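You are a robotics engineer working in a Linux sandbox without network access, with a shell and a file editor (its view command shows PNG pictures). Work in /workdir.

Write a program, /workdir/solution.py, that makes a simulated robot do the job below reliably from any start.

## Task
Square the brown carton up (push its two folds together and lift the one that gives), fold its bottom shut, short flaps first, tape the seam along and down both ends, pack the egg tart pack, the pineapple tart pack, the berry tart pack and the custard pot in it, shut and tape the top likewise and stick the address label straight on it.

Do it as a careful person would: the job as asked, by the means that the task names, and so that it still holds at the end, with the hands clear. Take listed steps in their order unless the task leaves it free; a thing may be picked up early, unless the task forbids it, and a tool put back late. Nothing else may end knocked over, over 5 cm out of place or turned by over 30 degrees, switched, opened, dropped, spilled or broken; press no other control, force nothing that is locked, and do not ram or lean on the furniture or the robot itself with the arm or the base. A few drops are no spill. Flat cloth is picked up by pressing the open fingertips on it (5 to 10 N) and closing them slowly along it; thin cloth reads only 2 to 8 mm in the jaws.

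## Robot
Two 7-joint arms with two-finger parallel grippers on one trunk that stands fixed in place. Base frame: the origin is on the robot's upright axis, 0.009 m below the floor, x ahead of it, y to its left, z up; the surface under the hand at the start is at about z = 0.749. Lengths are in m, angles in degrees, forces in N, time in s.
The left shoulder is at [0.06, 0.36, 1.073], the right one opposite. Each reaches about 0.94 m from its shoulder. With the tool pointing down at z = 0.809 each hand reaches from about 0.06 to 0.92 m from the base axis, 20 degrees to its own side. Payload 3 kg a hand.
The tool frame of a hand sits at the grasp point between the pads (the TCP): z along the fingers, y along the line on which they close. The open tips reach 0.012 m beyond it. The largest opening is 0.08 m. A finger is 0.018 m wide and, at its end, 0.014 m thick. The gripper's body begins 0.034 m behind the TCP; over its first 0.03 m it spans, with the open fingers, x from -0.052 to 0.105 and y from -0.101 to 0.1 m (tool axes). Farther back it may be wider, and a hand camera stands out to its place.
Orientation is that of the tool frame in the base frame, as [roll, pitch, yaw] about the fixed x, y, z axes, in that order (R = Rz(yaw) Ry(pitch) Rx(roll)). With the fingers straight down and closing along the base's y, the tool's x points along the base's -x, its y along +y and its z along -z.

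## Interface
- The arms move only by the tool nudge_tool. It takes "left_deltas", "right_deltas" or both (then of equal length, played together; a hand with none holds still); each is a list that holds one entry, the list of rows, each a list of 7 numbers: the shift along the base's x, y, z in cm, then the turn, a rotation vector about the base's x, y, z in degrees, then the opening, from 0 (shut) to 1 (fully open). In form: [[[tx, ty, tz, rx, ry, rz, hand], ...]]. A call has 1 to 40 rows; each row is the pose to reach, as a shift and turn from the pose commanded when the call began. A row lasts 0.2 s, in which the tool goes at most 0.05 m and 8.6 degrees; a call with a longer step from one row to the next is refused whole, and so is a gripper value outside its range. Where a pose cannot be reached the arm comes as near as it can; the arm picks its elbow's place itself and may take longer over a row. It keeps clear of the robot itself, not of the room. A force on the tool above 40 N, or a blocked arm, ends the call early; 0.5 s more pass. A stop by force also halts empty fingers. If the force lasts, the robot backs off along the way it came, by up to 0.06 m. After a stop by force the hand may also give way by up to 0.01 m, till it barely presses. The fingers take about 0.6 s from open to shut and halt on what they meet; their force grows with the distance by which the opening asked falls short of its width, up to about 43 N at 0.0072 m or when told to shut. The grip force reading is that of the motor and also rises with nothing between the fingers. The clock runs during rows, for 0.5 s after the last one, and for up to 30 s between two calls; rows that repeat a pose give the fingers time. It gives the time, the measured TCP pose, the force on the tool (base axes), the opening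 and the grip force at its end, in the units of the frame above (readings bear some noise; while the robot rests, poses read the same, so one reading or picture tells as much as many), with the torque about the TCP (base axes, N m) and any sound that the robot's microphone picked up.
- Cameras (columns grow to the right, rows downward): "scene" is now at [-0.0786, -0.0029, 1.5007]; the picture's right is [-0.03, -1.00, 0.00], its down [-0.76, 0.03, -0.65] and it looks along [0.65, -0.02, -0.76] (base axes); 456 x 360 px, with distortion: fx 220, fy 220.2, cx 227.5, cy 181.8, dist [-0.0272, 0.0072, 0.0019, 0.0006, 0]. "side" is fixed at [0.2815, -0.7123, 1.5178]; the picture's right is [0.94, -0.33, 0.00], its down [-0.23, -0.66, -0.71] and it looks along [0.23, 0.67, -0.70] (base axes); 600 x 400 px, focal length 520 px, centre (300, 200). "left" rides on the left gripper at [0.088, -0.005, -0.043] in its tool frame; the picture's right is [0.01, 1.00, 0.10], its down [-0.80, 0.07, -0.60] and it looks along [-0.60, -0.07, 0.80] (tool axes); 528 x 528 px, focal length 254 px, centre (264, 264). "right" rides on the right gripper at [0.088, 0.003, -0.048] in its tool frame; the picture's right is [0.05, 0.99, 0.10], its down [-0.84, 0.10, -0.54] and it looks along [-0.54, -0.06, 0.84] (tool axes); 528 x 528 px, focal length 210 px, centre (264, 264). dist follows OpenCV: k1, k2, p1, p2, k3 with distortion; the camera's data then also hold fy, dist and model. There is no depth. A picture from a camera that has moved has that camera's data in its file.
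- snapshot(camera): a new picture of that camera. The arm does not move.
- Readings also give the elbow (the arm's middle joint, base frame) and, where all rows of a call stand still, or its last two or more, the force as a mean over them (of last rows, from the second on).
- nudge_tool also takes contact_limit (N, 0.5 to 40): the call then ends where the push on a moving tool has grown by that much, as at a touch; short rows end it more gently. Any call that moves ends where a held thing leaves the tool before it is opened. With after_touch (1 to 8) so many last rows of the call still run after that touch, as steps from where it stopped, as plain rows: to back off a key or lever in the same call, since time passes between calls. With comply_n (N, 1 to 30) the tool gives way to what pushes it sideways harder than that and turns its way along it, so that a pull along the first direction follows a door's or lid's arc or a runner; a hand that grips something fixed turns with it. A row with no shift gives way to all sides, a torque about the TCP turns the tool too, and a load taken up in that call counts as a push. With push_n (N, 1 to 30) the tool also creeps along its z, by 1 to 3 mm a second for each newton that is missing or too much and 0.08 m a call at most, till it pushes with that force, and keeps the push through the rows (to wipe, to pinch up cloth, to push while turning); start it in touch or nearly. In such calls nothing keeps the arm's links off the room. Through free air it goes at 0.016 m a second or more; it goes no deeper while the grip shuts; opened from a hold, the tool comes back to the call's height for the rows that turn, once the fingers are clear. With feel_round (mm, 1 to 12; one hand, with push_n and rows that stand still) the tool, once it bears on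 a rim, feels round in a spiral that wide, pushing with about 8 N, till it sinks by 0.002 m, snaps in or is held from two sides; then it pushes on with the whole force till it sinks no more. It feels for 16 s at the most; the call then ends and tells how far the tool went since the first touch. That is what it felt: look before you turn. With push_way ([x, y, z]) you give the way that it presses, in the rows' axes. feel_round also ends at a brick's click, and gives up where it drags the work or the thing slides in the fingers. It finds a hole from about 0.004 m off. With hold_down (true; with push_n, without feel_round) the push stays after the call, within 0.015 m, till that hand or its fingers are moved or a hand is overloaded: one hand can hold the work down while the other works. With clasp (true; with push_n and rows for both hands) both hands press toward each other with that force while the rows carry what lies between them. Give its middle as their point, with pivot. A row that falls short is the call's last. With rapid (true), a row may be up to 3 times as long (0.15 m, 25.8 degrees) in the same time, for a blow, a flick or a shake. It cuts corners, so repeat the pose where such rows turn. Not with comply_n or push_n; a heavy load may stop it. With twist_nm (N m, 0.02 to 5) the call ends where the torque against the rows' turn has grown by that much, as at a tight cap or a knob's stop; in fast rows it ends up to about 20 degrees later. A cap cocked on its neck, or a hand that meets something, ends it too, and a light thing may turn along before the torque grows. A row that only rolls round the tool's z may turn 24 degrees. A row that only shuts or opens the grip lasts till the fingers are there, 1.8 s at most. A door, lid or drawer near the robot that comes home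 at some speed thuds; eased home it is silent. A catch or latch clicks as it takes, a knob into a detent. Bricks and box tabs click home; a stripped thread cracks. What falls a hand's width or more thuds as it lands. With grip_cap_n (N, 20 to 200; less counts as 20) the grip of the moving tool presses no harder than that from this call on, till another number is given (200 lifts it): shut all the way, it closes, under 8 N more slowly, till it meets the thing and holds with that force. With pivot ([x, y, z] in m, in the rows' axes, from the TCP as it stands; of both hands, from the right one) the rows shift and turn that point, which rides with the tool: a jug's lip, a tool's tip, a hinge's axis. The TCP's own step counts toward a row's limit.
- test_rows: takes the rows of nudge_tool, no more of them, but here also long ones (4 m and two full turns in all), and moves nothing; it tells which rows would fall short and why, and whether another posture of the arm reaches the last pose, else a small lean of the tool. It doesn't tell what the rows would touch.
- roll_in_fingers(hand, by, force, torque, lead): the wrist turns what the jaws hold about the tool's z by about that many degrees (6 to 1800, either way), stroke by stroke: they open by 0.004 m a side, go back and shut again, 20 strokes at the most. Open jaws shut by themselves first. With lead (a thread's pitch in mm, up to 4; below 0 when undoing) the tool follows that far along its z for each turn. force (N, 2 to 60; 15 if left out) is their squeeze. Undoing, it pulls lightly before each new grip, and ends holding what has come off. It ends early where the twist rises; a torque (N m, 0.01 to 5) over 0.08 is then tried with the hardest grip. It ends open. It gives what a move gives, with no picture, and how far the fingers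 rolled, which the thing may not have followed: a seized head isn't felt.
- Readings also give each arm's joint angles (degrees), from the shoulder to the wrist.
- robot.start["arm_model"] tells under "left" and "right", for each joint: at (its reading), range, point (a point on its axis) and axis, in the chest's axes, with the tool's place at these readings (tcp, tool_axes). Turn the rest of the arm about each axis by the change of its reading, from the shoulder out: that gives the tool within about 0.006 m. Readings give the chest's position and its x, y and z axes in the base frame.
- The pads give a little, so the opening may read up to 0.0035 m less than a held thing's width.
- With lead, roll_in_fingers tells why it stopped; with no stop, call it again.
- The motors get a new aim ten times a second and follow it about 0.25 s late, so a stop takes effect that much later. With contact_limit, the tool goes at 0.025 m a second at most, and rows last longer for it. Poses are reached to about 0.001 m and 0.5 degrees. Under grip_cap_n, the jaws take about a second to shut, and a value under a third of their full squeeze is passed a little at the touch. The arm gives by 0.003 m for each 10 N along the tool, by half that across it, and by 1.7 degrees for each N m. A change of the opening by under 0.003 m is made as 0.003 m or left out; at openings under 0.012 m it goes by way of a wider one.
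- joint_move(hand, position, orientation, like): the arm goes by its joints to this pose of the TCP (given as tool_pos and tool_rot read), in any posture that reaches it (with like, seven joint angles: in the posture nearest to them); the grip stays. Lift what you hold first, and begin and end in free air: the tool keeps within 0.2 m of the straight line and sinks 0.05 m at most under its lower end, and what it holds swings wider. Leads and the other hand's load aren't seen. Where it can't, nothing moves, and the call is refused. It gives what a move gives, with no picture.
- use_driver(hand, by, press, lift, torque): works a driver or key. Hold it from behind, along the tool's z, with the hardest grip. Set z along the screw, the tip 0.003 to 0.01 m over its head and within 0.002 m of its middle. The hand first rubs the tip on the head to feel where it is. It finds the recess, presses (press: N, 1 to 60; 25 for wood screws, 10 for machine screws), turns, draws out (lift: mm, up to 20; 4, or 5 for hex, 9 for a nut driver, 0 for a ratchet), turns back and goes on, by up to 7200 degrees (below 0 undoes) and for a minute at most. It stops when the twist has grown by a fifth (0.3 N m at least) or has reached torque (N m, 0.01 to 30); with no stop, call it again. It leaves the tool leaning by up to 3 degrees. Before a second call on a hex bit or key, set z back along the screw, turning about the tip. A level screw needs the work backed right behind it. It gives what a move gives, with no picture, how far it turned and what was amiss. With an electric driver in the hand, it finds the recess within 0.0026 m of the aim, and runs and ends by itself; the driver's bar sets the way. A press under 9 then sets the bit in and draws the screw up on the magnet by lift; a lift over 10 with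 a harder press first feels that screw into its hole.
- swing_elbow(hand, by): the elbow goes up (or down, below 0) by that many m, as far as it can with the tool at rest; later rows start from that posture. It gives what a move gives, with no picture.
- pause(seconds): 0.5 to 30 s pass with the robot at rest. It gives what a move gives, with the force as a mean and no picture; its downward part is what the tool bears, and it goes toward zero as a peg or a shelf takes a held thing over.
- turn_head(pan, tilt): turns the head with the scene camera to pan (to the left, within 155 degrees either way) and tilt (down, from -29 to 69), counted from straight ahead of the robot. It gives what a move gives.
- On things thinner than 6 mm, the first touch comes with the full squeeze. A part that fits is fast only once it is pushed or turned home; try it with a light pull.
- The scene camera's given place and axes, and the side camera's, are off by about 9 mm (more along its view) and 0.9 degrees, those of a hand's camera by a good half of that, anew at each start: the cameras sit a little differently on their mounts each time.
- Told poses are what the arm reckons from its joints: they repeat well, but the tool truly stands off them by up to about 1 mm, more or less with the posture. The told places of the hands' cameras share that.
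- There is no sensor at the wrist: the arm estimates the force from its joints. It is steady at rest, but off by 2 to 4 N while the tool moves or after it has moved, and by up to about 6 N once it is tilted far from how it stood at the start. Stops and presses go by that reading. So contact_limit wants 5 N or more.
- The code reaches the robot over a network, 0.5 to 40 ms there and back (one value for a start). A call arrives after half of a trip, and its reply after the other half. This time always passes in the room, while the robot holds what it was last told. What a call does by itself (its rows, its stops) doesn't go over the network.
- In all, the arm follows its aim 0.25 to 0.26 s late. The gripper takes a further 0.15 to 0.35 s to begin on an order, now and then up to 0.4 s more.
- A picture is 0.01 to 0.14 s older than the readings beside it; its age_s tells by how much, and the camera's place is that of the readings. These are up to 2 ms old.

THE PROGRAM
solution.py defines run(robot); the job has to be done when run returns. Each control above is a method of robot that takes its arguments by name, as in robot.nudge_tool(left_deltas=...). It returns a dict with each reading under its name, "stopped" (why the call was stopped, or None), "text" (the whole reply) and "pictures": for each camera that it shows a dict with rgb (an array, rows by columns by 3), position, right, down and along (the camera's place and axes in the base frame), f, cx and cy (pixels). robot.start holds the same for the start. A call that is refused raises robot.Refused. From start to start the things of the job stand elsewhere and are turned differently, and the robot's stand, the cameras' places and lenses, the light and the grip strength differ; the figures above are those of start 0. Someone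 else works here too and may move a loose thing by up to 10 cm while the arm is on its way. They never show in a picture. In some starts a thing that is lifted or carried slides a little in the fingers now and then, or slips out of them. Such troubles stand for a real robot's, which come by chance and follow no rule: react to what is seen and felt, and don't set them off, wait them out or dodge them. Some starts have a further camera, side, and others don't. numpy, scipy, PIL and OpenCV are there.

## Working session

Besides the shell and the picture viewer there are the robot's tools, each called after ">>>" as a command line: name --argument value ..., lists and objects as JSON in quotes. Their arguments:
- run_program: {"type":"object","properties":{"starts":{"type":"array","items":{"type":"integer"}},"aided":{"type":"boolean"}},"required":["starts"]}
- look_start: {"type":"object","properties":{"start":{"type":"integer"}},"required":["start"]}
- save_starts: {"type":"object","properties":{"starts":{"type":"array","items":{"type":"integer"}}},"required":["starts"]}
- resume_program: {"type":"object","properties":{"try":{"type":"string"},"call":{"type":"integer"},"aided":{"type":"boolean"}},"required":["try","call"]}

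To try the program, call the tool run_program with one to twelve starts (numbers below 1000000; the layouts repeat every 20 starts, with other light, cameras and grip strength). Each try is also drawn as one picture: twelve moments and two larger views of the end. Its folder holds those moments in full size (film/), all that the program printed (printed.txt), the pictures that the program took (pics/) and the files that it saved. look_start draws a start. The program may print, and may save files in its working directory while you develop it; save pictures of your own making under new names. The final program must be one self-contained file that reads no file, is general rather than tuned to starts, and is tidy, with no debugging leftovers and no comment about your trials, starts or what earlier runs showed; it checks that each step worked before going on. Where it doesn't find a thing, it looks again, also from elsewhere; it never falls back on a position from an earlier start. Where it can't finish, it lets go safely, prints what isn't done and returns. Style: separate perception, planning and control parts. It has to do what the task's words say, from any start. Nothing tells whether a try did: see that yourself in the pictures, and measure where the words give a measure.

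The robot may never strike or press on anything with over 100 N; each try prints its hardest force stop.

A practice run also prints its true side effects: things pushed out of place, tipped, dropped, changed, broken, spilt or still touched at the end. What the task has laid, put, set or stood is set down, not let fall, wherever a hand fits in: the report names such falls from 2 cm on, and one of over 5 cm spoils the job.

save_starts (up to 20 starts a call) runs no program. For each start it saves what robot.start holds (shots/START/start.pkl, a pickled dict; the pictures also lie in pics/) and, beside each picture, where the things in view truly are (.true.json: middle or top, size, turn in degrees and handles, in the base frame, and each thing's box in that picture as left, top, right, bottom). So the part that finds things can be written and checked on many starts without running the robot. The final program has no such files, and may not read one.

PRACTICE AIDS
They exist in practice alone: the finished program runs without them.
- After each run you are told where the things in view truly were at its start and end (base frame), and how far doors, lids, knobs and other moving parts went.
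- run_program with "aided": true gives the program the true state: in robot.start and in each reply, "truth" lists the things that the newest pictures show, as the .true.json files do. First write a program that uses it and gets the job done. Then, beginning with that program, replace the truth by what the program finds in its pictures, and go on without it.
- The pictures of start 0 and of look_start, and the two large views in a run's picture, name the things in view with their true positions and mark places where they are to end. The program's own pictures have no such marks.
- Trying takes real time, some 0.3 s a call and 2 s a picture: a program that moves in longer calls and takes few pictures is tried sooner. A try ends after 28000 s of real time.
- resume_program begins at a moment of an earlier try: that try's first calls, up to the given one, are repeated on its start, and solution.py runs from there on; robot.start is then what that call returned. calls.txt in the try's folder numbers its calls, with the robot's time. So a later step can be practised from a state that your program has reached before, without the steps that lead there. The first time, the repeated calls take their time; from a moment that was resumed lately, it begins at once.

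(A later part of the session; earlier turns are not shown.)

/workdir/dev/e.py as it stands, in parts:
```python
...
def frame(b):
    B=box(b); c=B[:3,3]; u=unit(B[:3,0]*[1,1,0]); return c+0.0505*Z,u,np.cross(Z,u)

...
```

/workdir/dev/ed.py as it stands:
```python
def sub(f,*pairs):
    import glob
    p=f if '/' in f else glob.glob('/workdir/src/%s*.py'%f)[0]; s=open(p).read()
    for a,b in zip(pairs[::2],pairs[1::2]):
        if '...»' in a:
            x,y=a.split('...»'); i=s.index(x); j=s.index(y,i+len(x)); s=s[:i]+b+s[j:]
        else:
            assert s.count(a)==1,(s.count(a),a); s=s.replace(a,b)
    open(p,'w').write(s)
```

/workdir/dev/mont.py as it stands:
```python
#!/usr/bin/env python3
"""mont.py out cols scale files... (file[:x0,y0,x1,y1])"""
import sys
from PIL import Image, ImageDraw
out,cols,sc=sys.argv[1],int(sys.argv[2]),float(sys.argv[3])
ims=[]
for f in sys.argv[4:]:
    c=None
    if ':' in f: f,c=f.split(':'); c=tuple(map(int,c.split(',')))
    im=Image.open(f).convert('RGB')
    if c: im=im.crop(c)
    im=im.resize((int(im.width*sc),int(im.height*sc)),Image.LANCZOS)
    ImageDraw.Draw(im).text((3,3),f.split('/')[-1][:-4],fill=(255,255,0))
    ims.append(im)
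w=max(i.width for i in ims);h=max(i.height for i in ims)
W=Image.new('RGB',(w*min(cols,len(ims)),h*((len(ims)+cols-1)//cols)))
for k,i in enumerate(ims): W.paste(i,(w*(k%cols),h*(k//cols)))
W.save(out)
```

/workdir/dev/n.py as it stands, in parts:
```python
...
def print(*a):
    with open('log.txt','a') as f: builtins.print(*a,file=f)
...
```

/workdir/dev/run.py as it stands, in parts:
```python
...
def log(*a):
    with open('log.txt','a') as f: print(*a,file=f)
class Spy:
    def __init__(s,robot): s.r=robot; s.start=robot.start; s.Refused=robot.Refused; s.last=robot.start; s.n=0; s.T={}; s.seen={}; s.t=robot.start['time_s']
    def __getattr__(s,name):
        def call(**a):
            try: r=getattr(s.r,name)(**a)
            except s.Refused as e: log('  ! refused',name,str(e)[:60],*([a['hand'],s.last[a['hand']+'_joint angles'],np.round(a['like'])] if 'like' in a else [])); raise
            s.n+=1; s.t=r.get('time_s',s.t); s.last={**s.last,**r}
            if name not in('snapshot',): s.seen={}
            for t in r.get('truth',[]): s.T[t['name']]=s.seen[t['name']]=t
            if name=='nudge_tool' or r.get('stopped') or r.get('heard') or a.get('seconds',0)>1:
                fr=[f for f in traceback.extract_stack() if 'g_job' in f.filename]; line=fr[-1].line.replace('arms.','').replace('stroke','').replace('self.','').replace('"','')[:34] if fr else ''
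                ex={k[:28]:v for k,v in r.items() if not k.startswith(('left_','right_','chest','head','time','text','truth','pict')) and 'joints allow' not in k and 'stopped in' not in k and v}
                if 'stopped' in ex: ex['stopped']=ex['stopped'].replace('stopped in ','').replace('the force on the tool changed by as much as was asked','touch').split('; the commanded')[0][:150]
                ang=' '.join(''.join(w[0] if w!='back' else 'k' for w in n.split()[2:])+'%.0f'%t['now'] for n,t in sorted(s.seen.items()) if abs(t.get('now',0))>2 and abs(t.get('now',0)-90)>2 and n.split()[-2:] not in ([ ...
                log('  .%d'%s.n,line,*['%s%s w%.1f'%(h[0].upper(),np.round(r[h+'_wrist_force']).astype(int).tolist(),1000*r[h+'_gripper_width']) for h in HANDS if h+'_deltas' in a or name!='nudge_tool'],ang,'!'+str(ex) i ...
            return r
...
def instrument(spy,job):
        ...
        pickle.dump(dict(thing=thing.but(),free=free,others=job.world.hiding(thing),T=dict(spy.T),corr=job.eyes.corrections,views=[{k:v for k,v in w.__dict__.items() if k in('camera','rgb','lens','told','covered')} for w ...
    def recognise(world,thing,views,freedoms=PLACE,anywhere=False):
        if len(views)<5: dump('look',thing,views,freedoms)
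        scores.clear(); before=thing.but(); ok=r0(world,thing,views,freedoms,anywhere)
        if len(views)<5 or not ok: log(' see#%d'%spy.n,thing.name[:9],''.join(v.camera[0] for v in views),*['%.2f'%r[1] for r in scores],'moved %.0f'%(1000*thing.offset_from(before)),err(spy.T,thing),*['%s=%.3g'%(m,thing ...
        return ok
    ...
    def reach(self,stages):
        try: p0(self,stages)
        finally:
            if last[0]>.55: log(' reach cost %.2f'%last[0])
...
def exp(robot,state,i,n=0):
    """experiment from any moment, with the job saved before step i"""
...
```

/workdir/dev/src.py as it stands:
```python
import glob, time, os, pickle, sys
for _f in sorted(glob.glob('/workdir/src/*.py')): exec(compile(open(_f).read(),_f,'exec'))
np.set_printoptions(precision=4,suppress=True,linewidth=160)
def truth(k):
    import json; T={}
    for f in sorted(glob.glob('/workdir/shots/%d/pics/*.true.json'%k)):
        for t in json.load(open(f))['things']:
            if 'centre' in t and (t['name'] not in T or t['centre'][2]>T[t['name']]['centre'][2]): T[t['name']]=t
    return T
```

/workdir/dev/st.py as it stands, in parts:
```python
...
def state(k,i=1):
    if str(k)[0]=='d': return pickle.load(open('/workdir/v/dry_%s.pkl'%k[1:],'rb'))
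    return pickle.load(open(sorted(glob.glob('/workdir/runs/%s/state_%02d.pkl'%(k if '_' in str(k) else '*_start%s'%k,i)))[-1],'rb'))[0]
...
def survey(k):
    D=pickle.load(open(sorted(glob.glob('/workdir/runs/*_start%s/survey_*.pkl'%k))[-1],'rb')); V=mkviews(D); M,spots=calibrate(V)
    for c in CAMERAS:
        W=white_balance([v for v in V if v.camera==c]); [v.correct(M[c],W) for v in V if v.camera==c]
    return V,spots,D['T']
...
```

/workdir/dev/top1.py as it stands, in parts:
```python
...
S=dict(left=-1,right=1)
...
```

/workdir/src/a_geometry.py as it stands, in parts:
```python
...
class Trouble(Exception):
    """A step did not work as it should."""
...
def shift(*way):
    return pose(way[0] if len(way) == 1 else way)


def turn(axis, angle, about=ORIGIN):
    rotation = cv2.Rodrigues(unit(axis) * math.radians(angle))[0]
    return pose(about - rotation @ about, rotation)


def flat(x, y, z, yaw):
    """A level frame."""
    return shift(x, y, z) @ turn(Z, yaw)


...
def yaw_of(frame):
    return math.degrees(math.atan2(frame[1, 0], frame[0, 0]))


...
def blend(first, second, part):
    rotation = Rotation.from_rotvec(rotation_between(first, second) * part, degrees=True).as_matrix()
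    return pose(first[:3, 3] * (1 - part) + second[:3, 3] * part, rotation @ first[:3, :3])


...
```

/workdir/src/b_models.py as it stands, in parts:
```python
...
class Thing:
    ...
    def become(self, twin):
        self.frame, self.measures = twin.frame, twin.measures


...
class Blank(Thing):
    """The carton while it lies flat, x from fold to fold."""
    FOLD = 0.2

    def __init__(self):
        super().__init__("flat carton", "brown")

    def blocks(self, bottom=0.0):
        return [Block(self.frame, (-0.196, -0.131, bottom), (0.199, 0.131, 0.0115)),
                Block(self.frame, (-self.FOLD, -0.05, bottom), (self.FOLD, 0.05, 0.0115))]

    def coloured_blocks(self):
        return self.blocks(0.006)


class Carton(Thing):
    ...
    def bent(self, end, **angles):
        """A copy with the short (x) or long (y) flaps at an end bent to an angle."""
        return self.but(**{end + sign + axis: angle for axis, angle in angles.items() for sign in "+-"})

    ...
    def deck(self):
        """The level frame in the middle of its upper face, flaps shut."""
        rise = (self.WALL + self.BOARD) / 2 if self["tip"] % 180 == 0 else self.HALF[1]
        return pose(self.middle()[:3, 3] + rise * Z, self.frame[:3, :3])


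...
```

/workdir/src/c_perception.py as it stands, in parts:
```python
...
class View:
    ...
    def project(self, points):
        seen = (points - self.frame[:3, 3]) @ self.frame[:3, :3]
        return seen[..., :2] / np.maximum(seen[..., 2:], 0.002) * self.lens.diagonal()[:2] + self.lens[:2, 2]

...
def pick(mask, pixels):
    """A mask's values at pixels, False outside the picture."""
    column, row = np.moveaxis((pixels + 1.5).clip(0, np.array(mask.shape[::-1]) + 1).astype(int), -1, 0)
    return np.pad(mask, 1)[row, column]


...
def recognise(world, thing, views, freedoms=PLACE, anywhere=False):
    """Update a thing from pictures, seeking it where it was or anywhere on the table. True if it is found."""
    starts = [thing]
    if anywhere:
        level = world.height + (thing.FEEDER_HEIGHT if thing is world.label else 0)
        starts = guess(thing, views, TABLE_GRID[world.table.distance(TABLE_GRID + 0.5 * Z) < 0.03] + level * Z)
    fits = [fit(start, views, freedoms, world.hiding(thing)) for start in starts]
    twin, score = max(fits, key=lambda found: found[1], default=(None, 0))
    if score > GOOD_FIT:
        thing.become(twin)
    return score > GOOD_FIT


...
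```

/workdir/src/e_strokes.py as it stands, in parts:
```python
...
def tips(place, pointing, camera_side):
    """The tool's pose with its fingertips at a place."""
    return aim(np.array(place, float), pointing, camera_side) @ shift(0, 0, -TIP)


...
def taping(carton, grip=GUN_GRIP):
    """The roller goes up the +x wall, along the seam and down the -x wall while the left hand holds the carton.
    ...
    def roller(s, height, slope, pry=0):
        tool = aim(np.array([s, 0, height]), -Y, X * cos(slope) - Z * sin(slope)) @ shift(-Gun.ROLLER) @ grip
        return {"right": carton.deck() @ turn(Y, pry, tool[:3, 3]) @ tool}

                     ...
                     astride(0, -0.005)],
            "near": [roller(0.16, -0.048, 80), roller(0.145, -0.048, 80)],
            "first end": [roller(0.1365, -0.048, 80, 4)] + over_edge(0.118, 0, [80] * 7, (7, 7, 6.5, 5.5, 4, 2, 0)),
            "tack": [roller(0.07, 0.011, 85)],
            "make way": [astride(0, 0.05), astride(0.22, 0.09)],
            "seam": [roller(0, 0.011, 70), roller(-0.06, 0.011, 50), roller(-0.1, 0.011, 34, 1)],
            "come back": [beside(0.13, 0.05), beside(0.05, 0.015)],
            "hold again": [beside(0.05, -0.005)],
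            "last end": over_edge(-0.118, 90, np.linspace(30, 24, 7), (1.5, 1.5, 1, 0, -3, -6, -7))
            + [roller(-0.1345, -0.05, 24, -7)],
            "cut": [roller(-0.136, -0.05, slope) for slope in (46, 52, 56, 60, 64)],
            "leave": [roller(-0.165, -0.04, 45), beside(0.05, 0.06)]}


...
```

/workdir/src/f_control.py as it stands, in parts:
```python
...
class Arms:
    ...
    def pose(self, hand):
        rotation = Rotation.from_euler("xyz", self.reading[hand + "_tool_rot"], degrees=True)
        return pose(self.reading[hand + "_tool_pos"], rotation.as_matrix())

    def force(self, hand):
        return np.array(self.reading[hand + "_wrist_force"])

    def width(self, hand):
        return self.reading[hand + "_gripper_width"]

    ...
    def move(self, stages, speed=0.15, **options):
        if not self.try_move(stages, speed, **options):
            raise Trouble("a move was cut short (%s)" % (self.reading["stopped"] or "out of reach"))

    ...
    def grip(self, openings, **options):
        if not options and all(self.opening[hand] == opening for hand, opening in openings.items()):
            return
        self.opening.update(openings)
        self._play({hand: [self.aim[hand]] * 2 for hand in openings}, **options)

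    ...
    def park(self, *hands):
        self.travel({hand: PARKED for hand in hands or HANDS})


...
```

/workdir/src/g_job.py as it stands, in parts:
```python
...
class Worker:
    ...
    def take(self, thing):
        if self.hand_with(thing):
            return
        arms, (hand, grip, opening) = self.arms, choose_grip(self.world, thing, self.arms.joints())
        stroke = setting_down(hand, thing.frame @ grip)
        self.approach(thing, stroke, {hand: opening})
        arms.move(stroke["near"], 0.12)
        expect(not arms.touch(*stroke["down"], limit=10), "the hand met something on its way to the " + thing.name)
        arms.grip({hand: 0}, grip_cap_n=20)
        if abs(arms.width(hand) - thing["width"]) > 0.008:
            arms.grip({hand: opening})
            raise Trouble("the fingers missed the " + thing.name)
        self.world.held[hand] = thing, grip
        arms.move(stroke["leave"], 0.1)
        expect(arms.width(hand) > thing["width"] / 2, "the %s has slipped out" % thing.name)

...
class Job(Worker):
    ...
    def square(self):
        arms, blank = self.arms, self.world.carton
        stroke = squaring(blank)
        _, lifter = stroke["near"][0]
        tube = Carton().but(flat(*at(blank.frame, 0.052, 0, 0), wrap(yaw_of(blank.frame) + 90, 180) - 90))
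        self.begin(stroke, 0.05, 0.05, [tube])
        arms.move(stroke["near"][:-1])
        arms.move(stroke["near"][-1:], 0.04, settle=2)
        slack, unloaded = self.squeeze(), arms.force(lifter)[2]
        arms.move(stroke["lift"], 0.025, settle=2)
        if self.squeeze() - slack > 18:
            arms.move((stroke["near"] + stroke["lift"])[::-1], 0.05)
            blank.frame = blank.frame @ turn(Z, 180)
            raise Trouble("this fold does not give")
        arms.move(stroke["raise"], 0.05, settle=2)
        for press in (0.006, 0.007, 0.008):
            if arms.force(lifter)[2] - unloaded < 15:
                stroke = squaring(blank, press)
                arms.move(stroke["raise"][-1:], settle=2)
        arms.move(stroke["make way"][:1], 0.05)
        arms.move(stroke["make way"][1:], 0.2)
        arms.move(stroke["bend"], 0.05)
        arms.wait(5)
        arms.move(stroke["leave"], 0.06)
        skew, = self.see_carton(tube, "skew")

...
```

View /workdir/v/a.png

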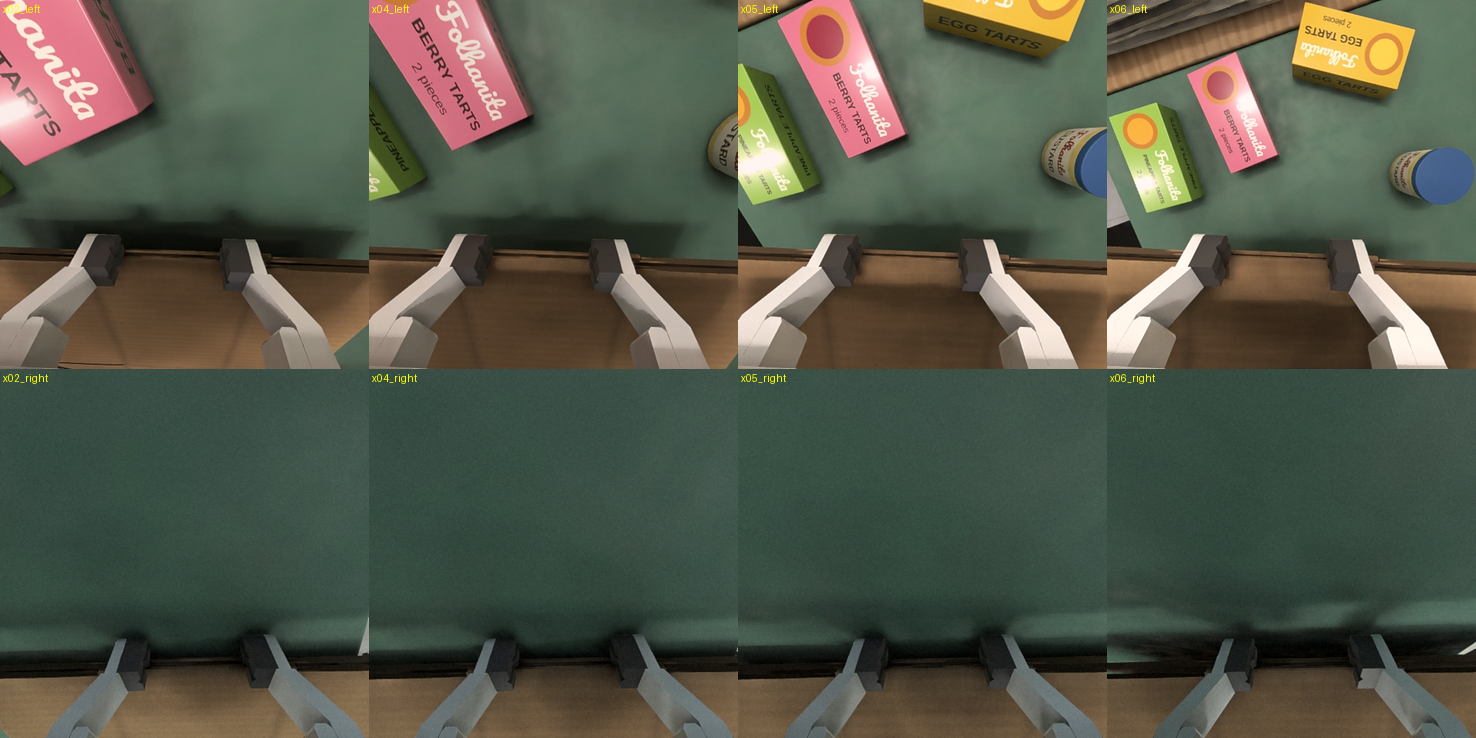

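```bash
cd /workdir/dev; export OMP_NUM_THREADS=1 OPENBLAS_NUM_THREADS=1; python3 - <<'E'
from ed import sub
sub('b_','''    """The carton while it lies flat, x from fold to fold."""
    FOLD = 0.2
''','''    """The carton while it lies flat, x toward the fold that gives: the one far from the slots in its upper layer."""
    FOLD = 0.2
    SLOTS = np.array([[(x, y, 0.01) for y in (-0.11, -0.09, -0.07, 0.07, 0.09, 0.11)] for x in np.arange(-0.046, -0.032, 0.001)])
''')
sub('c_','def recognise(world','''def right_way_round(blank, views):
    """The blank, or a copy turned half round, whichever has its slots where the pictures show dark lines."""
    def contrast(twin):
        lines = [pick(view.hsv[..., 2] * ~view.covered, view.project(at(twin.frame, twin.SLOTS))) for view in views]
        return ((np.median(lines, axis=1) - np.min(lines, axis=1)) * np.all(lines, axis=1)).sum()

    return max(blank, blank.but(blank.frame @ turn(Z, 180)), key=contrast)


def recognise(world''','''    if score > GOOD_FIT:
        thing.become(twin)''','''    if score > GOOD_FIT:
        thing.become(right_way_round(twin, views) if isinstance(thing, Blank) and anywhere else twin)''')
sub('g_','''            blank.frame = blank.frame @ turn(Z, 180)
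            raise Trouble("this fold does not give")''','''            raise Trouble("the fold does not give")''','arms.grip({hand: 0}, grip_cap_n=20)','arms.grip({hand: 0}, grip_cap_n=200 if thing is self.world.gun else 20)')
sub('e_s','''(1.5, 1.5, 1, 0, -3, -6, -7))
            + [roller(-0.1345, -0.05, 24, -7)],''','''(1.5, 1.5, 1, 0, -1.5, -3, -3.5))
            + [roller(s, height, 24, -3.5) for s, height in ((-0.1335, -0.01), (-0.131, -0.014), (-0.131, -0.047))],''')
from st import *
for k in (0,3,7,10):
    V,_,T=survey(k); b=state(k).world.carton; out=[]
    for t in (b,b.but(b.frame@turn(Z,180))):
        L=[pick(v.hsv[...,2]*~v.covered,v.project(at(t.frame,t.SLOTS))) for v in V]; out+=[round(yaw_of(t.frame)),((np.median(L,axis=1)-np.min(L,axis=1))*np.all(L,axis=1)).sum()]
    print(k,out)
E
cd ..; cat > solution.py <<'E'
import sys; sys.path.insert(0,'/workdir/dev')
from run import *
def run(robot):
    job,A,W,snap,tr=exp(robot,'062_start13',6,207); S=taping(W.carton); A.opening['right']=0; A.aim={'right':S['seam'][-1]['right'],'left':S['hold again'][-1]['left']}
    W.carton=W.carton.bent('bottom',x=90,y=90); W.held['right']=W.gun,GUN_GRIP
    L=S['last end']; L[-1:]=[{'right':blend(L[-2]['right'],L[-1]['right'],p)} for p in (.33,.67,1)]
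    for st in L: A.move([st],.03,settle=2)
    for st in S['cut']:
        A.move([st],.05,settle=2)
        if 'snap' in A.sounds: break
    A.move(S['leave'],.1); A.park('right'); D=W.carton.deck()
    A.reach([{'left':D@tips((-.2,0,.06),-Z,-X)}]); A.grip({'left':.08}); snap('left','scene')
E
```

```text
0 [-63, np.float32(32.377827), 117, np.float32(0.97706974)]
3 [49, np.float32(1.347178), -131, np.float32(37.49512)]
7 [88, np.float32(1.0290291), -92, np.float32(37.076973)]
10 [75, np.float32(1.2099731), -105, np.float32(40.00164)]
```

>>> resume_program --try "062_start13" --call 207 --aided true

```text
start 13: the program ran to its end; ended at 376 s after 27 calls; force stops 0; side effects: tape gun is still touched; picture: runs/064_start13/film.png
truly, at the start (base frame, m): brown carton middle [0.565, -0.08, 0.734], turned -86.0 degrees; egg tart pack middle [0.68, 0.177, 0.751], turned 88.0 degrees; brown carton inside top [0.52, -0.083, 0.816], turned -86.0 degrees; pineapple tart pack middle [0.499, 0.171, 0.751], turned -86.0 degrees; berry tart pack middle [0.597, 0.141, 0.751], turned 96.0 degrees; custard pot middle [0.831, 0.117, 0.76], turned -62.0 degrees; address label middle [0.874, -0.419, 0.807], turned -91.0 degrees; red tape gun middle [0.624, -0.454, 0.761], turned 12.0 degrees; folded white t-shirt middle [0.649, 0.407, 0.781], turned -91.0 degrees; brown carton back wall middle [0.576, -0.239, 0.744], turned to 178.0 degrees (shut 90.0, open 0.0); brown carton back top flap middle [0.667, -0.233, 0.744], turned to 0.0 degrees (shut 90.0, open 0.0); folded white t-shirt middle [0.661, 0.414, 0.761], turned -90.0 degrees; brown carton back bottom flap middle [0.485, -0.246, 0.744], turned to 0.0 degrees (shut 90.0, open 0.0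); folded white t-shirt middle [0.657, 0.405, 0.741], turned -93.0 degrees; brown carton front top flap middle [0.656, -0.073, 0.734], turned to 0.0 degrees (shut 90.0, open 0.0); label feeder middle [0.9, -0.42, 0.77], turned -91.0 degrees
truly, at the end (base frame, m): brown carton middle [0.466, -0.139, 0.864], turned -62.0 degrees; egg tart pack middle [0.68, 0.177, 0.751], turned 88.0 degrees; brown carton inside top [0.538, -0.1, 0.908], turned -62.0 degrees; pineapple tart pack middle [0.499, 0.171, 0.751], turned -86.0 degrees; berry tart pack middle [0.597, 0.141, 0.751], turned 96.0 degrees; custard pot middle [0.831, 0.117, 0.76], turned -62.0 degrees; address label middle [0.874, -0.419, 0.807], turned -91.0 degrees; red tape gun middle [0.34, -0.428, 1.155], turned -178.0 degrees; brown carton left bottom flap middle [0.5, -0.031, 0.911], turned to 90.0 degrees (shut 90.0, open 0.0); brown carton left wall middle [0.482, 0.006, 0.864], turned to 88.7 degrees (shut 90.0, open 0.0); brown carton front bottom flap middle [0.502, -0.12, 0.914], turned to 90.3 degrees (shut 90.0, open 0.0); brown carton back bottom flap middle [0.576, -0.084, 0.914], turned to 90.3 degrees (shut 90.0, open 0.0); brown carton left top flap middle [0.482, 0.006, 0.776], turned to -0.0 degrees (shut 90.0, open 0.0); brown carton back wall middle [0.612, -0.065, 0.864], turned to 91.3 degrees (shut 90.0, open 0.0); brown carton right bottom flap middle [0.578, -0.173, 0.911], turned to 90.0 degrees (shut 90.0, open 0.0); brown carton front top flap middle [0.467, -0.139, 0.772], turned to 0.8 degrees (shut 90.0, open 0.0)
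truly, parts that move: brown carton back wall turns from 90 (shut) to 0 (open) degrees: 178 at the start, 45 to 178 on the way, 91.3 at the end; brown carton back top flap turns from 90 (shut) to 0 (open) degrees: 0 at the start, 0 to 1 on the way, 0.8 at the end; brown carton back bottom flap turns from 90 (shut) to 0 (open) degrees: 0 at the start, 0 to 90.3 on the way, 90.3 at the end; brown carton front top flap turns from 90 (shut) to 0 (open) degrees: 0 at the start, 0 to 1.1 on the way, 0.8 at the end; brown carton front bottom flap turns from 90 (shut) to 0 (open) degrees: 0 at the start, 0 to 90.3 on the way, 90.3 at the end; brown carton left wall turns from 90 (shut) to 0 (open) degrees: 2 at the start, 2 to 135 on the way, 88.7 at the end; brown carton left top flap turns from 90 (shut) to 0 (open) degrees: 0 at the start, 0 to 0 on the way, -0 at the end; brown carton left bottom flap turns from 90 (shut) to 0 (open) degrees: 0 at the start, 0 to 143.9 on the way, 90 at the end
```

```bash
cd /workdir && cut -c1-170 runs/064_start13/log.txt; rm v/a.png; python3 dev/mont.py v/a.png 2 1 runs/064_start13/x0*.png
```

```text
  .208  R[0, 1, 2] w22.7  !{'heard': 'rip'}
  .209  R[0, 1, -1] w22.7  
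  .210  R[-2, 4, 2] w22.7  
  .211  R[1, 4, 0] w22.7  
  .212  R[-1, 5, -1] w22.7  
  .213  R[-2, 3, 1] w22.3  
  .214  R[-2, 7, 3] w22.7  
  .215  R[1, 3, 2] w23.0  
  .216  R[1, 2, 3] w23.8  
  .217  R[1, 3, 2] w24.8  
  .218  R[2, 3, 3] w26.6  
  .219  R[2, 2, 4] w27.7  
  .220  R[0, 1, 4] w32.4  
  .221  R[1, 2, 7] w33.8  
  .222  R[0, 2, 5] w34.6  
  .223  R[0, 2, 7] w35.6  
  .224  R[0, 2, 8] w36.4  
  .225  L[0, 1, 1] w19.8 R[1, 0, -2] w30.2  
  .228  L[0, 0, 0] w19.8 R[0, 2, -4] w25.6  !{'heard': 'snap'}
  .232  L[0, 0, 1] w79.6  
```

View /workdir/v/a.png

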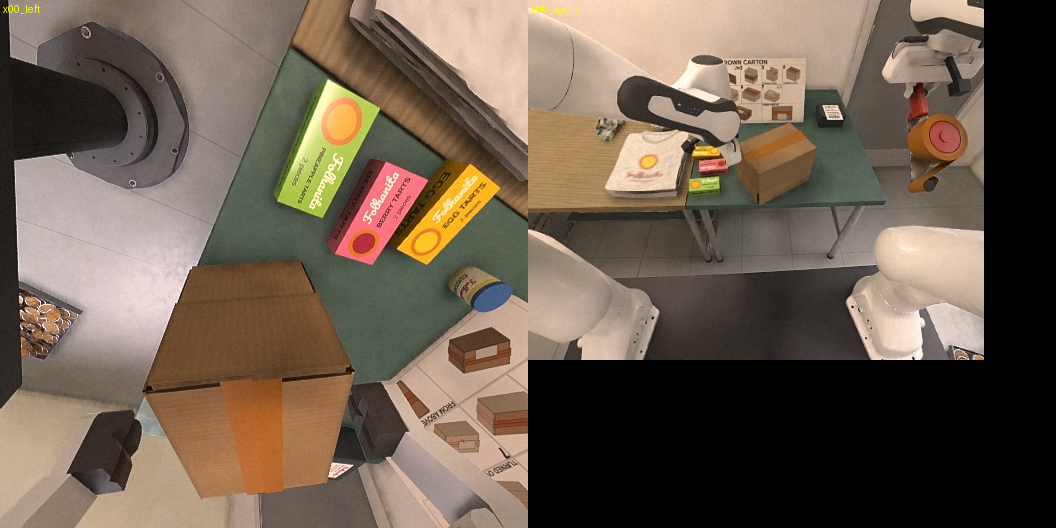

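```bash
cd /workdir && cat > dev/tp.py <<'E'
from run import *
def setup(robot,state,i,n):
    job,A,W,snap,tr=exp(robot,state,i,n); A.opening['right']=0; W.held['right']=W.gun,GUN_GRIP; spy=A.robot; D=W.carton.deck()
    def go(stages,speed=.03):
        for st in stages:
            A.sounds.clear(); spy.mute=1; A.move([st],speed,settle=2); spy.mute=0; t=spy.seen.get('red tape gun'); G=A.pose('right')@inv(GUN_GRIP); r=lambda v,k=1000:np.round(k*v).astype(int).tolist()
            log(spy.n,'cmd',r(at(inv(D)@G,Gun.ROLLER)[::2]),'F',r((A.force('right')+4.5*Z)@D[:3,:3],1),'w%.1f'%(1000*A.width('right')),t and (r(at(inv(G),t['centre'])-.029*Z),t['tilt'],round(t['yaw']-yaw_of(D)),'foot',round(1000*(t['foot_top_z'][0]-D[2,3]))),*A.sounds)
            if 'snap' in A.sounds: break
    def look():
        A.park('right'); A.reach([{'left':D@tips((-.2,0,.06),-Z,-X)}]); A.grip({'left':.08}); snap('left')
    return job,A,W,go,look
E
python3 - <<'E'
import sys; sys.path.insert(0,'dev')
from ed import sub
sub('/workdir/dev/run.py',"            if name=='nudge_tool' or r.get","            if s.mute: return r\n            if name=='nudge_tool' or r.get","s.last=robot.start;","s.last=robot.start; s.mute=0;")
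E
cat > solution.py <<'E'
import sys; sys.path.insert(0,'/workdir/dev')
from tp import *
def run(robot):
    job,A,W,go,look=setup(robot,'062_start13',6,201); S=taping(W.carton); A.aim={'right':S['near'][-1]['right'],'left':S['hold'][-1]['left']}
    go(S['near'][-1:]); log(A.robot.seen.get('red tape gun')); go(S['first end']+S['tack']); A.move(S['make way'],.2); go(S['seam'],.05)
E
sed -n '/gable/,$p' dev/top1.py | cut -c1-250 | head -24
```

```text
    b.reach({'left':[L(-.1,.09,0,22),L(-.1,0,0,22),L(-.1,-.004)]}); b.move({'left':[L(-.1,.004,0,22),L(-.1,.001),L(-.1,-.005)]},.05); b.say('gable','side')
    goals,c=b.plan({'right':[R(*p) for p in far+top+near+[(-.136,-.05,60)]]},True); b.travel(goals)
    b.move({'right':[R(*p) for p in far[1:3]]},.1)
    for part in (far[3:4],far[4:5],far[5:]): b.move({'right':[R(*p) for p in part]},.03); b.say(part[-1])
    b.move({'left':[L(-.1,.06),L(-.1,.2,.2)]}); b.move({'right':[R(*p) for p in top]},.05); b.say('top','side')
    b.opening['left']=.02; b.move({'left':[L(.03,.1,.1),L(.03,.015,.05)]}); b.move({'left':L(.03,-.005,.05)},.04)
    for part in (near[:-1],near[-1:]): b.move({'right':[R(*p) for p in part]},.03); b.say(part[-1])
    for e in (46,52,56,60):
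        b.sounds=[]; b.move({'right':R(-.136,-.05,e)},.05); b.say(e)
        if 'snap' in b.sounds: break
    b.move({'right':[R(-.17,-.04,50),R(-.19,.1,50)]},.1); b.move({'left':L(.03,.12,.05)}); b.extra=[Block(C,(-.124,-.084,0),(.124,.084,.106))]; b.park(); b.say('end','side','scene')
    b.reach({'left':[look(at(TOP,-.1,0,-.02),TOP[:3,0]-.7*Z,.25)]}); b.snap('left')
```

>>> resume_program --try "062_start13" --call 201 --aided true

```text
start 13: the program ran to its end; ended at 338 s after 14 calls; force stops 0; side effects: tape gun is still touched; picture: runs/065_start13/film.png
truly, at the start (base frame, m): brown carton middle [0.565, -0.08, 0.734], turned -86.0 degrees; egg tart pack middle [0.68, 0.177, 0.751], turned 88.0 degrees; brown carton inside top [0.52, -0.083, 0.816], turned -86.0 degrees; pineapple tart pack middle [0.499, 0.171, 0.751], turned -86.0 degrees; berry tart pack middle [0.597, 0.141, 0.751], turned 96.0 degrees; custard pot middle [0.831, 0.117, 0.76], turned -62.0 degrees; address label middle [0.874, -0.419, 0.807], turned -91.0 degrees; red tape gun middle [0.624, -0.454, 0.761], turned 12.0 degrees; folded white t-shirt middle [0.649, 0.407, 0.781], turned -91.0 degrees; brown carton back wall middle [0.576, -0.239, 0.744], turned to 178.0 degrees (shut 90.0, open 0.0); brown carton back top flap middle [0.667, -0.233, 0.744], turned to 0.0 degrees (shut 90.0, open 0.0); folded white t-shirt middle [0.661, 0.414, 0.761], turned -90.0 degrees; brown carton back bottom flap middle [0.485, -0.246, 0.744], turned to 0.0 degrees (shut 90.0, open 0.0); folded white t-shirt middle [0.657, 0.405, 0.741], turned -93.0 degrees; brown carton front top flap middle [0.656, -0.073, 0.734], turned to 0.0 degrees (shut 90.0, open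 0.0); label feeder middle [0.9, -0.42, 0.77], turned -91.0 degrees
truly, at the end (base frame, m): brown carton middle [0.465, -0.138, 0.864], turned -62.0 degrees; egg tart pack middle [0.68, 0.177, 0.751], turned 88.0 degrees; brown carton inside top [0.537, -0.099, 0.908], turned -62.0 degrees; pineapple tart pack middle [0.499, 0.171, 0.751], turned -86.0 degrees; berry tart pack middle [0.597, 0.141, 0.751], turned 96.0 degrees; custard pot middle [0.831, 0.117, 0.76], turned -62.0 degrees; address label middle [0.874, -0.419, 0.807], turned -91.0 degrees; red tape gun middle [0.451, 0.063, 1.046], turned -63.0 degrees; brown carton left bottom flap middle [0.5, -0.03, 0.91], turned to 90.1 degrees (shut 90.0, open 0.0); brown carton left wall middle [0.481, 0.007, 0.864], turned to 88.7 degrees (shut 90.0, open 0.0); brown carton back bottom flap middle [0.575, -0.083, 0.914], turned to 90.3 degrees (shut 90.0, open 0.0); brown carton back wall middle [0.611, -0.064, 0.864], turned to 91.3 degrees (shut 90.0, open 0.0); brown carton front bottom flap middle [0.501, -0.119, 0.914], turned to 90.3 degrees (shut 90.0, open 0.0); brown carton back top flap middle [0.611, -0.064, 0.772], turned to 0.5 degrees (shut 90.0, open 0.0); brown carton left top flap middle [0.481, 0.007, 0.776], turned to -0.0 degrees (shut 90.0, open 0.0); brown carton front top flap middle [0.466, -0.137, 0.772], turned to 1.2 degrees (shut 90.0, open 0.0)
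truly, parts that move: brown carton back wall turns from 90 (shut) to 0 (open) degrees: 178 at the start, 45 to 178 on the way, 91.3 at the end; brown carton back top flap turns from 90 (shut) to 0 (open) degrees: 0 at the start, 0 to 0.9 on the way, 0.5 at the end; brown carton back bottom flap turns from 90 (shut) to 0 (open) degrees: 0 at the start, 0 to 90.3 on the way, 90.3 at the end; brown carton front top flap turns from 90 (shut) to 0 (open) degrees: 0 at the start, 0 to 1.2 on the way, 1.2 at the end; brown carton front bottom flap turns from 90 (shut) to 0 (open) degrees: 0 at the start, 0 to 90.3 on the way, 90.3 at the end; brown carton left wall turns from 90 (shut) to 0 (open) degrees: 2 at the start, 2 to 135 on the way, 88.7 at the end; brown carton left top flap turns from 90 (shut) to 0 (open) degrees: 0 at the start, 0 to 0 on the way, -0 at the end; brown carton left bottom flap turns from 90 (shut) to 0 (open) degrees: 0 at the start, 0 to 143.9 on the way, 90.1 at the end
```

```bash
cd /workdir && cut -c1-250 runs/065_start13/log.txt
```

```text
202 cmd [144, -48] F [-2, 2, 0] w22.0 ([0, -1, 0], 89, -4, 'foot', -63)
{'name': 'red tape gun', 'centre': [0.618, -0.251, 1.015], 'size': [0.307, 0.125, 0.058], 'yaw': -66.0, 'tilt': 89, 'foot_top_z': [0.852, 1.177], 'handles': [[0.603, -0.222, 1.104]]}
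203 cmd [130, -48] F [3, 1, 2] w22.3 ([0, 1, 0], 90, -4, 'foot', -63) rip
204 cmd [120, -6] F [4, 0, 1] w23.4 ([0, 3, 1], 88, -11, 'foot', -23) rip
205 cmd [118, -1] F [6, -1, 0] w23.8 ([-1, 4, 2], 88, -11, 'foot', -18)
206 cmd [118, 3] F [5, -1, 1] w23.8 ([0, 4, 1], 88, -10, 'foot', -14)
207 cmd [115, 7] F [1, 1, 0] w23.4 ([-1, 3, 1], 88, -10, 'foot', -9) rip
208 cmd [115, 10] F [2, 0, 1] w23.4 ([0, 3, 1], 88, -9, 'foot', -7)
209 cmd [118, 11] F [1, 2, 2] w22.7 ([0, 1, 1], 88, -8, 'foot', -6)
210 cmd [120, 12] F [0, 0, 0] w22.3 ([2, 1, 1], 89, -6, 'foot', -5)
211 cmd [74, 16] F [3, 1, 16] w24.8 ([0, 7, 0], 88, -5, 'foot', -2)
  .212  L[0, 0, 1] w68.0  
213 cmd [1, 12] F [1, 0, 6] w23.4 ([1, 3, 0], 88, -3, 'foot', -4) rip rip rip
214 cmd [-60, 11] F [-2, 1, 4] w22.7 ([2, 1, 1], 89, -1, 'foot', -5) rip
215 cmd [-101, 9] F [-1, 2, 3] w22.7 ([2, 2, 1], 89, -1, 'foot', -4) rip rip
```

```bash
cd /workdir && grep -n "near *=\|near=" dev/top1.py | cut -c1-420; grep -n "near\|-\.13" runs/044_start4/solution.py | cut -c1-420 | head; grep -n "\-0\.1[0-9]*, *-0\.0\|rip\|snap" runs/040_start4/log.txt | tail -14 | cut -c1-150;  grep -n "\-\.13" runs/040_start4/solution.py | cut -c1-400
```

```text
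30:    top=[(0,.011,70),(-.06,.011,50),(-.1,.011,38,1)]; near=ac(-.118,(90,105,120,135,150,165,180),[36]*7,(1.5,1.5,1,0,-1,-2,-3))+[(-.134,-.05,36,-3)]
2:   ! {'heard': 'rip'}
4:   ! {'heard': 'rip'}
6:   ! {'heard': 'rip'}
8:   ! {'heard': 'rip'}
11:   ! {'heard': 'rip, rip, rip, rip'}
15:   ! {'heard': 'rip'}
18:   ! {'heard': 'rip'}
19:    go((-.118,.0115,20,1.5),*arc(-.118,-.006,.0175,(105,120,135,150,165,180),(18,16,14,12,12,12),(1.5,1,.5,0,-.5,-1))); go((-.134,-.03,12,-1)); go((-.134,-.05,12,-1)); G(b)
20:    for e in (45,52,58): go((-.136,-.05,e),v=.08)
```

```bash
cd /workdir && python3 - <<'E'
import sys; sys.path.insert(0,'dev')
from ed import sub
sub('/workdir/dev/tp.py',"t and (r(at(inv(G),t['centre'])-.029*Z),t['tilt'],round(t['yaw']-yaw_of(D)),'foot',round(1000*(t['foot_top_z'][0]-D[2,3])))","t and true(t,G,D)","def setup(","""def true(t,G,D):
    c,h=at(inv(G),t['centre']),at(inv(G),t['handles'][0]); a=math.degrees(math.atan2(*(c-h)[1::-1]))-10.95
    return 'nose %.1f slide %.0f roller %s'%(a,1000*c[0],np.round(1000*at(inv(D)@G@flat(*c-.029*Z,a),Gun.ROLLER)[::2]))
def setup(""")
E
cat > solution.py <<'E'
import sys; sys.path.insert(0,'/workdir/dev')
from tp import *
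def run(robot):
    job,A,W,go,look=setup(robot,'062_start13',6,207); S=taping(W.carton); A.aim={'right':S['seam'][-1]['right'],'left':S['hold again'][-1]['left']}; D=W.carton.deck()
    def R(s,h,e,p=0):
        tool=aim(np.array([s,0,h]),-Y,X*cos(e)-Z*sin(e))@shift(-Gun.ROLLER)@GUN_GRIP; return {'right':D@turn(Y,p,tool[:3,3])@tool}
    go([R(-.118+.0175*cos(a),.0175*sin(a)-.006,e,p) for a,e,p in zip(range(90,181,15),np.linspace(30,24,7),(1.5,1.5,1.5,1,.5,0,-.5))])
    go([R(s,h,24,-.5) for s,h in((-.134,-.009),(-.132,-.011),(-.13,-.013),(-.13,-.025),(-.13,-.037),(-.13,-.049))])
    go([R(-.136,-.05,e) for e in (40,46,52,56,60)]); A.move(S['leave'],.1); W.carton=W.carton.bent('bottom',x=90,y=90); look()
E
```

```text
(no output)
```

>>> resume_program --try "062_start13" --call 207 --aided true

```text
start 13: the program ran to its end; ended at 376 s after 27 calls; force stops 0; side effects: tape gun is still touched; picture: runs/066_start13/film.png
truly, at the start (base frame, m): brown carton middle [0.565, -0.08, 0.734], turned -86.0 degrees; egg tart pack middle [0.68, 0.177, 0.751], turned 88.0 degrees; brown carton inside top [0.52, -0.083, 0.816], turned -86.0 degrees; pineapple tart pack middle [0.499, 0.171, 0.751], turned -86.0 degrees; berry tart pack middle [0.597, 0.141, 0.751], turned 96.0 degrees; custard pot middle [0.831, 0.117, 0.76], turned -62.0 degrees; address label middle [0.874, -0.419, 0.807], turned -91.0 degrees; red tape gun middle [0.624, -0.454, 0.761], turned 12.0 degrees; folded white t-shirt middle [0.649, 0.407, 0.781], turned -91.0 degrees; brown carton back wall middle [0.576, -0.239, 0.744], turned to 178.0 degrees (shut 90.0, open 0.0); brown carton back top flap middle [0.667, -0.233, 0.744], turned to 0.0 degrees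 (shut 90.0, open 0.0); folded white t-shirt middle [0.661, 0.414, 0.761], turned -90.0 degrees; brown carton back bottom flap middle [0.485, -0.246, 0.744], turned to 0.0 degrees (shut 90.0, open 0.0); folded white t-shirt middle [0.657, 0.405, 0.741], turned -93.0 degrees; brown carton front top flap middle [0.656, -0.073, 0.734], turned to 0.0 degrees (shut 90.0, open 0.0); label feeder middle [0.9, -0.42, 0.77], turned -91.0 degrees
truly, at the end (base frame, m): brown carton middle [0.466, -0.139, 0.864], turned -62.0 degrees; egg tart pack middle [0.68, 0.177, 0.751], turned 88.0 degrees; brown carton inside top [0.538, -0.1, 0.908], turned -62.0 degrees; pineapple tart pack middle [0.499, 0.171, 0.751], turned -86.0 degrees; berry tart pack middle [0.597, 0.141, 0.751], turned 96.0 degrees; custard pot middle [0.831, 0.117, 0.76], turned -62.0 degrees; address label middle [0.874, -0.419, 0.807], turned -91.0 degrees; red tape gun middle [0.363, -0.426, 1.176], turned 180.0 degrees; brown carton left bottom flap middle [0.5, -0.03, 0.911], turned to 90.0 degrees (shut 90.0, open 0.0); brown carton left wall middle [0.482, 0.006, 0.864], turned to 88.7 degrees (shut 90.0, open 0.0); brown carton front bottom flap middle [0.502, -0.119, 0.914], turned to 90.2 degrees (shut 90.0, open 0.0); brown carton back bottom flap middle [0.576, -0.084, 0.914], turned to 90.3 degrees (shut 90.0, open 0.0); brown carton left top flap middle [0.482, 0.006, 0.776], turned to -0.0 degrees (shut 90.0, open 0.0); brown carton back wall middle [0.612, -0.065, 0.864], turned to 91.3 degrees (shut 90.0, open 0.0); brown carton right bottom flap middle [0.578, -0.173, 0.911], turned to 90.0 degrees (shut 90.0, open 0.0); brown carton front top flap middle [0.466, -0.138, 0.772], turned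 to 0.7 degrees (shut 90.0, open 0.0)
truly, parts that move: brown carton back wall turns from 90 (shut) to 0 (open) degrees: 178 at the start, 91.3 to 178 on the way, 91.3 at the end; brown carton back top flap turns from 90 (shut) to 0 (open) degrees: 0 at the start, 0 to 1.1 on the way, 0.8 at the end; brown carton back bottom flap turns from 90 (shut) to 0 (open) degrees: 0 at the start, 0 to 90.3 on the way, 90.3 at the end; brown carton front top flap turns from 90 (shut) to 0 (open) degrees: 0 at the start, 0 to 0.9 on the way, 0.7 at the end; brown carton right bottom flap turns from 90 (shut) to 0 (open) degrees: 90 at the start, 90 to 90 on the way, 90 at the end; brown carton front bottom flap turns from 90 (shut) to 0 (open) degrees: 90.3 at the start, 90.2 to 90.3 on the way, 90.2 at the end; brown carton right wall turns from 90 (shut) to 0 (open) degrees: 88.7 at the start, 88.7 to 88.7 on the way, 88.7 at the end; brown carton right top flap turns from 90 (shut) to 0 (open) degrees: -0 at the start, -0 to -0 on the way, -0 at the end
```

```bash
cd /workdir && cut -c1-150 runs/066_start13/log.txt; rm v/a.png; python3 dev/mont.py v/a.png 1 0.8 runs/066_start13/x0*.png
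```

```text
208 cmd [-121, 9] F [-3, 0, 6] w22.7 nose 1.8 slide 2 roller [-115.   12.] rip
209 cmd [-125, 8] F [-1, 1, 4] w22.7 nose 1.9 slide 1 roller [-120.   12.]
210 cmd [-130, 6] F [-2, 1, 5] w23.0 nose 2.4 slide 1 roller [-124.   11.]
211 cmd [-135, 4] F [-5, 2, 6] w23.0 nose 2.7 slide 1 roller [-128.    9.]
212 cmd [-136, 2] F [-7, 2, 6] w22.3 nose 0.5 slide 2 roller [-133.    3.]
213 cmd [-137, -5] F [0, 0, 0] w22.3 nose -1.3 slide 2 roller [-139.  -10.]
214 cmd [-136, -5] F [-1, 0, 0] w22.3 nose -1.8 slide 3 roller [-138.  -11.]
215 cmd [-135, -9] F [-3, 2, 1] w22.3 nose -1.5 slide 2 roller [-137.  -14.]
216 cmd [-134, -11] F [-4, -1, 2] w22.3 nose -2.2 slide 2 roller [-137.  -19.]
217 cmd [-132, -13] F [-6, 2, 3] w22.7 nose -3.1 slide 4 roller [-136.  -24.] rip
218 cmd [-132, -25] F [-5, -1, 1] w22.7 nose -3.3 slide 3 roller [-137.  -36.]
219 cmd [-132, -38] F [-5, 3, 0] w22.7 nose -3.2 slide 3 roller [-136.  -48.] rip
220 cmd [-131, -49] F [-4, 1, -1] w22.7 nose -3.1 slide 3 roller [-135.  -60.]
221 cmd [-135, -49] F [-2, 0, 0] w22.7 nose -3.6 slide 3 roller [-143.  -59.]
222 cmd [-136, -49] F [-1, 1, -1] w22.7 nose -3.1 slide 3 roller [-143.  -56.]
223 cmd [-135, -49] F [-1, 1, 0] w22.7 nose -3.2 slide 3 roller [-144.  -57.]
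224 cmd [-136, -50] F [-1, 0, 0] w22.7 nose -3.2 slide 3 roller [-145.  -56.]
225 cmd [-137, -50] F [-3, 3, 2] w22.7 nose -3.3 slide 3 roller [-147.  -55.]
  .226  L[0, 1, 0] w19.8 R[2, 1, -3] w22.7  
  .229  L[0, -1, 0] w19.8 R[2, 3, -6] w22.7  !{'heard': 'snap'}
  .233  L[-1, -1, 0] w79.9  
```

View /workdir/v/a.png

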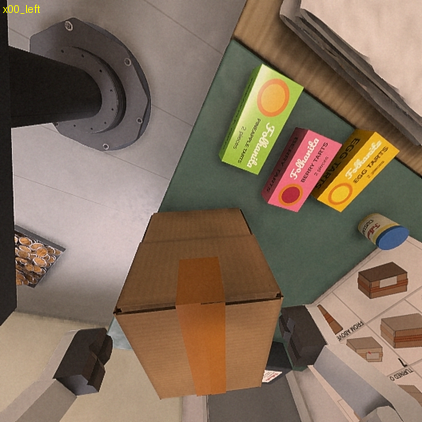

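```bash
cd /workdir/dev && python3 - <<'E'
from ed import sub
sub('e_s','''(1.5, 1.5, 1, 0, -1.5, -3, -3.5))...»            "leave": [roller''','''(1.5, 1.5, 1.5, 1.5, 1, 0.5, 0))
            + [roller(s, height, 24) for s, height in ((-0.133, -0.007), (-0.129, -0.008), (-0.129, -0.041))],
            "cut": [roller(s, -0.046, slope) for s, slope in ((-0.129, 44), (-0.127, 49), (-0.125, 51), (-0.122, 52), (-0.119, 53))],
''','roller(0.07, 0.011, 85)','roller(0.07, 0.0118, 82)')
E
cd ..; dev/go 6 99 062_start13 1; cat > dev/lg <<'E'
#!/bin/bash
# dev/lg run first last : log of these steps, without uninformative lines
awk -v a=$2 -v b=$3 '/^== [0-9]/{s=$2} s>=a&&s<=b' /workdir/runs/$1/log.txt | grep -v "^  \.[0-9]* \(grip(openings\|eyes\.\|reach\)[^!]*$" | sed "s/move(\[//; s/\], [0-9.]*\(, settle=2\)\?)//; s/move(stages, speed)/roll/; s/{'heard': //; s/, /,/g; s/  */ /g" | cut -c1-${4:-170}
E
chmod +x dev/lg
```

```text
(no output)
```

>>> resume_program --try "062_start13" --call 180 --aided true

```text
start 13: the program ran to its end; ended at 533 s after 164 calls; force stops 0; side effects: none; picture: runs/067_start13/film.png
truly, at the start (base frame, m): brown carton middle [0.565, -0.08, 0.734], turned -86.0 degrees; egg tart pack middle [0.68, 0.177, 0.751], turned 88.0 degrees; brown carton inside top [0.52, -0.083, 0.816], turned -86.0 degrees; pineapple tart pack middle [0.499, 0.171, 0.751], turned -86.0 degrees; berry tart pack middle [0.597, 0.141, 0.751], turned 96.0 degrees; custard pot middle [0.831, 0.117, 0.76], turned -62.0 degrees; address label middle [0.874, -0.419, 0.807], turned -91.0 degrees; red tape gun middle [0.624, -0.454, 0.761], turned 12.0 degrees; folded white t-shirt middle [0.649, 0.407, 0.781], turned -91.0 degrees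; brown carton back wall middle [0.576, -0.239, 0.744], turned to 178.0 degrees (shut 90.0, open 0.0); brown carton back top flap middle [0.667, -0.233, 0.744], turned to 0.0 degrees (shut 90.0, open 0.0); folded white t-shirt middle [0.661, 0.414, 0.761], turned -90.0 degrees; brown carton back bottom flap middle [0.485, -0.246, 0.744], turned to 0.0 degrees (shut 90.0, open 0.0); folded white t-shirt middle [0.657, 0.405, 0.741], turned -93.0 degrees; brown carton front top flap middle [0.656, -0.073, 0.734], turned to 0.0 degrees (shut 90.0, open 0.0); label feeder middle [0.9, -0.42, 0.77], turned -91.0 degrees
truly, at the end (base frame, m): brown carton middle [0.604, -0.055, 0.785], turned -64.0 degrees; egg tart pack middle [0.498, -0.023, 0.758], turned -151.0 degrees; brown carton inside top [0.53, -0.091, 0.74], turned -64.0 degrees; pineapple tart pack middle [0.496, 0.111, 0.751], turned -86.0 degrees; berry tart pack middle [0.597, 0.141, 0.751], turned 96.0 degrees; custard pot middle [0.831, 0.117, 0.76], turned -62.0 degrees; address label middle [0.874, -0.419, 0.807], turned -91.0 degrees; brown carton left top flap middle [0.477, 0.016, 0.872], turned to -0.0 degrees (shut 90.0, open 0.0); brown carton back top flap middle [0.43, -0.145, 0.861], turned to -50.9 degrees (shut 90.0, open 0.0); brown carton left wall middle [0.477, 0.016, 0.785], turned to 88.7 degrees (shut 90.0, open 0.0); brown carton front top flap middle [0.631, -0.041, 0.862], turned to -49.5 degrees (shut 90.0, open 0.0); brown carton back wall middle [0.458, -0.131, 0.785], turned to 91.3 degrees (shut 90.0, open 0.0); brown carton left bottom flap middle [0.496, -0.02, 0.738], turned to 89.9 degrees (shut 90.0, open 0.0); brown carton right top flap middle [0.586, -0.203, 0.872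], turned to -1.2 degrees (shut 90.0, open 0.0); brown carton back bottom flap middle [0.495, -0.112, 0.734], turned to 90.2 degrees (shut 90.0, open 0.0); brown carton front bottom flap middle [0.567, -0.073, 0.734], turned to 90.2 degrees (shut 90.0, open 0.0)
truly, parts that move: brown carton back wall turns from 90 (shut) to 0 (open) degrees: 178 at the start, 45 to 178 on the way, 91.3 at the end; brown carton back top flap turns from 90 (shut) to 0 (open) degrees: 0 at the start, -88.3 to 1 on the way, -50.9 at the end; brown carton back bottom flap turns from 90 (shut) to 0 (open) degrees: 0 at the start, 0 to 90.3 on the way, 90.2 at the end; brown carton front top flap turns from 90 (shut) to 0 (open) degrees: 0 at the start, -86.3 to 1 on the way, -49.5 at the end; brown carton front bottom flap turns from 90 (shut) to 0 (open) degrees: 0 at the start, 0 to 90.3 on the way, 90.2 at the end; brown carton left wall turns from 90 (shut) to 0 (open) degrees: 2 at the start, 2 to 135 on the way, 88.7 at the end; brown carton left top flap turns from 90 (shut) to 0 (open) degrees: 0 at the start, 0 to 0 on the way, -0 at the end; brown carton left bottom flap turns from 90 (shut) to 0 (open) degrees: 0 at the start, 0 to 143.9 on the way, 89.9 at the end
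Trouble: the hand met something on its way to the pineapple tart pack.
gave up at 12 pack item 2 of 4
```

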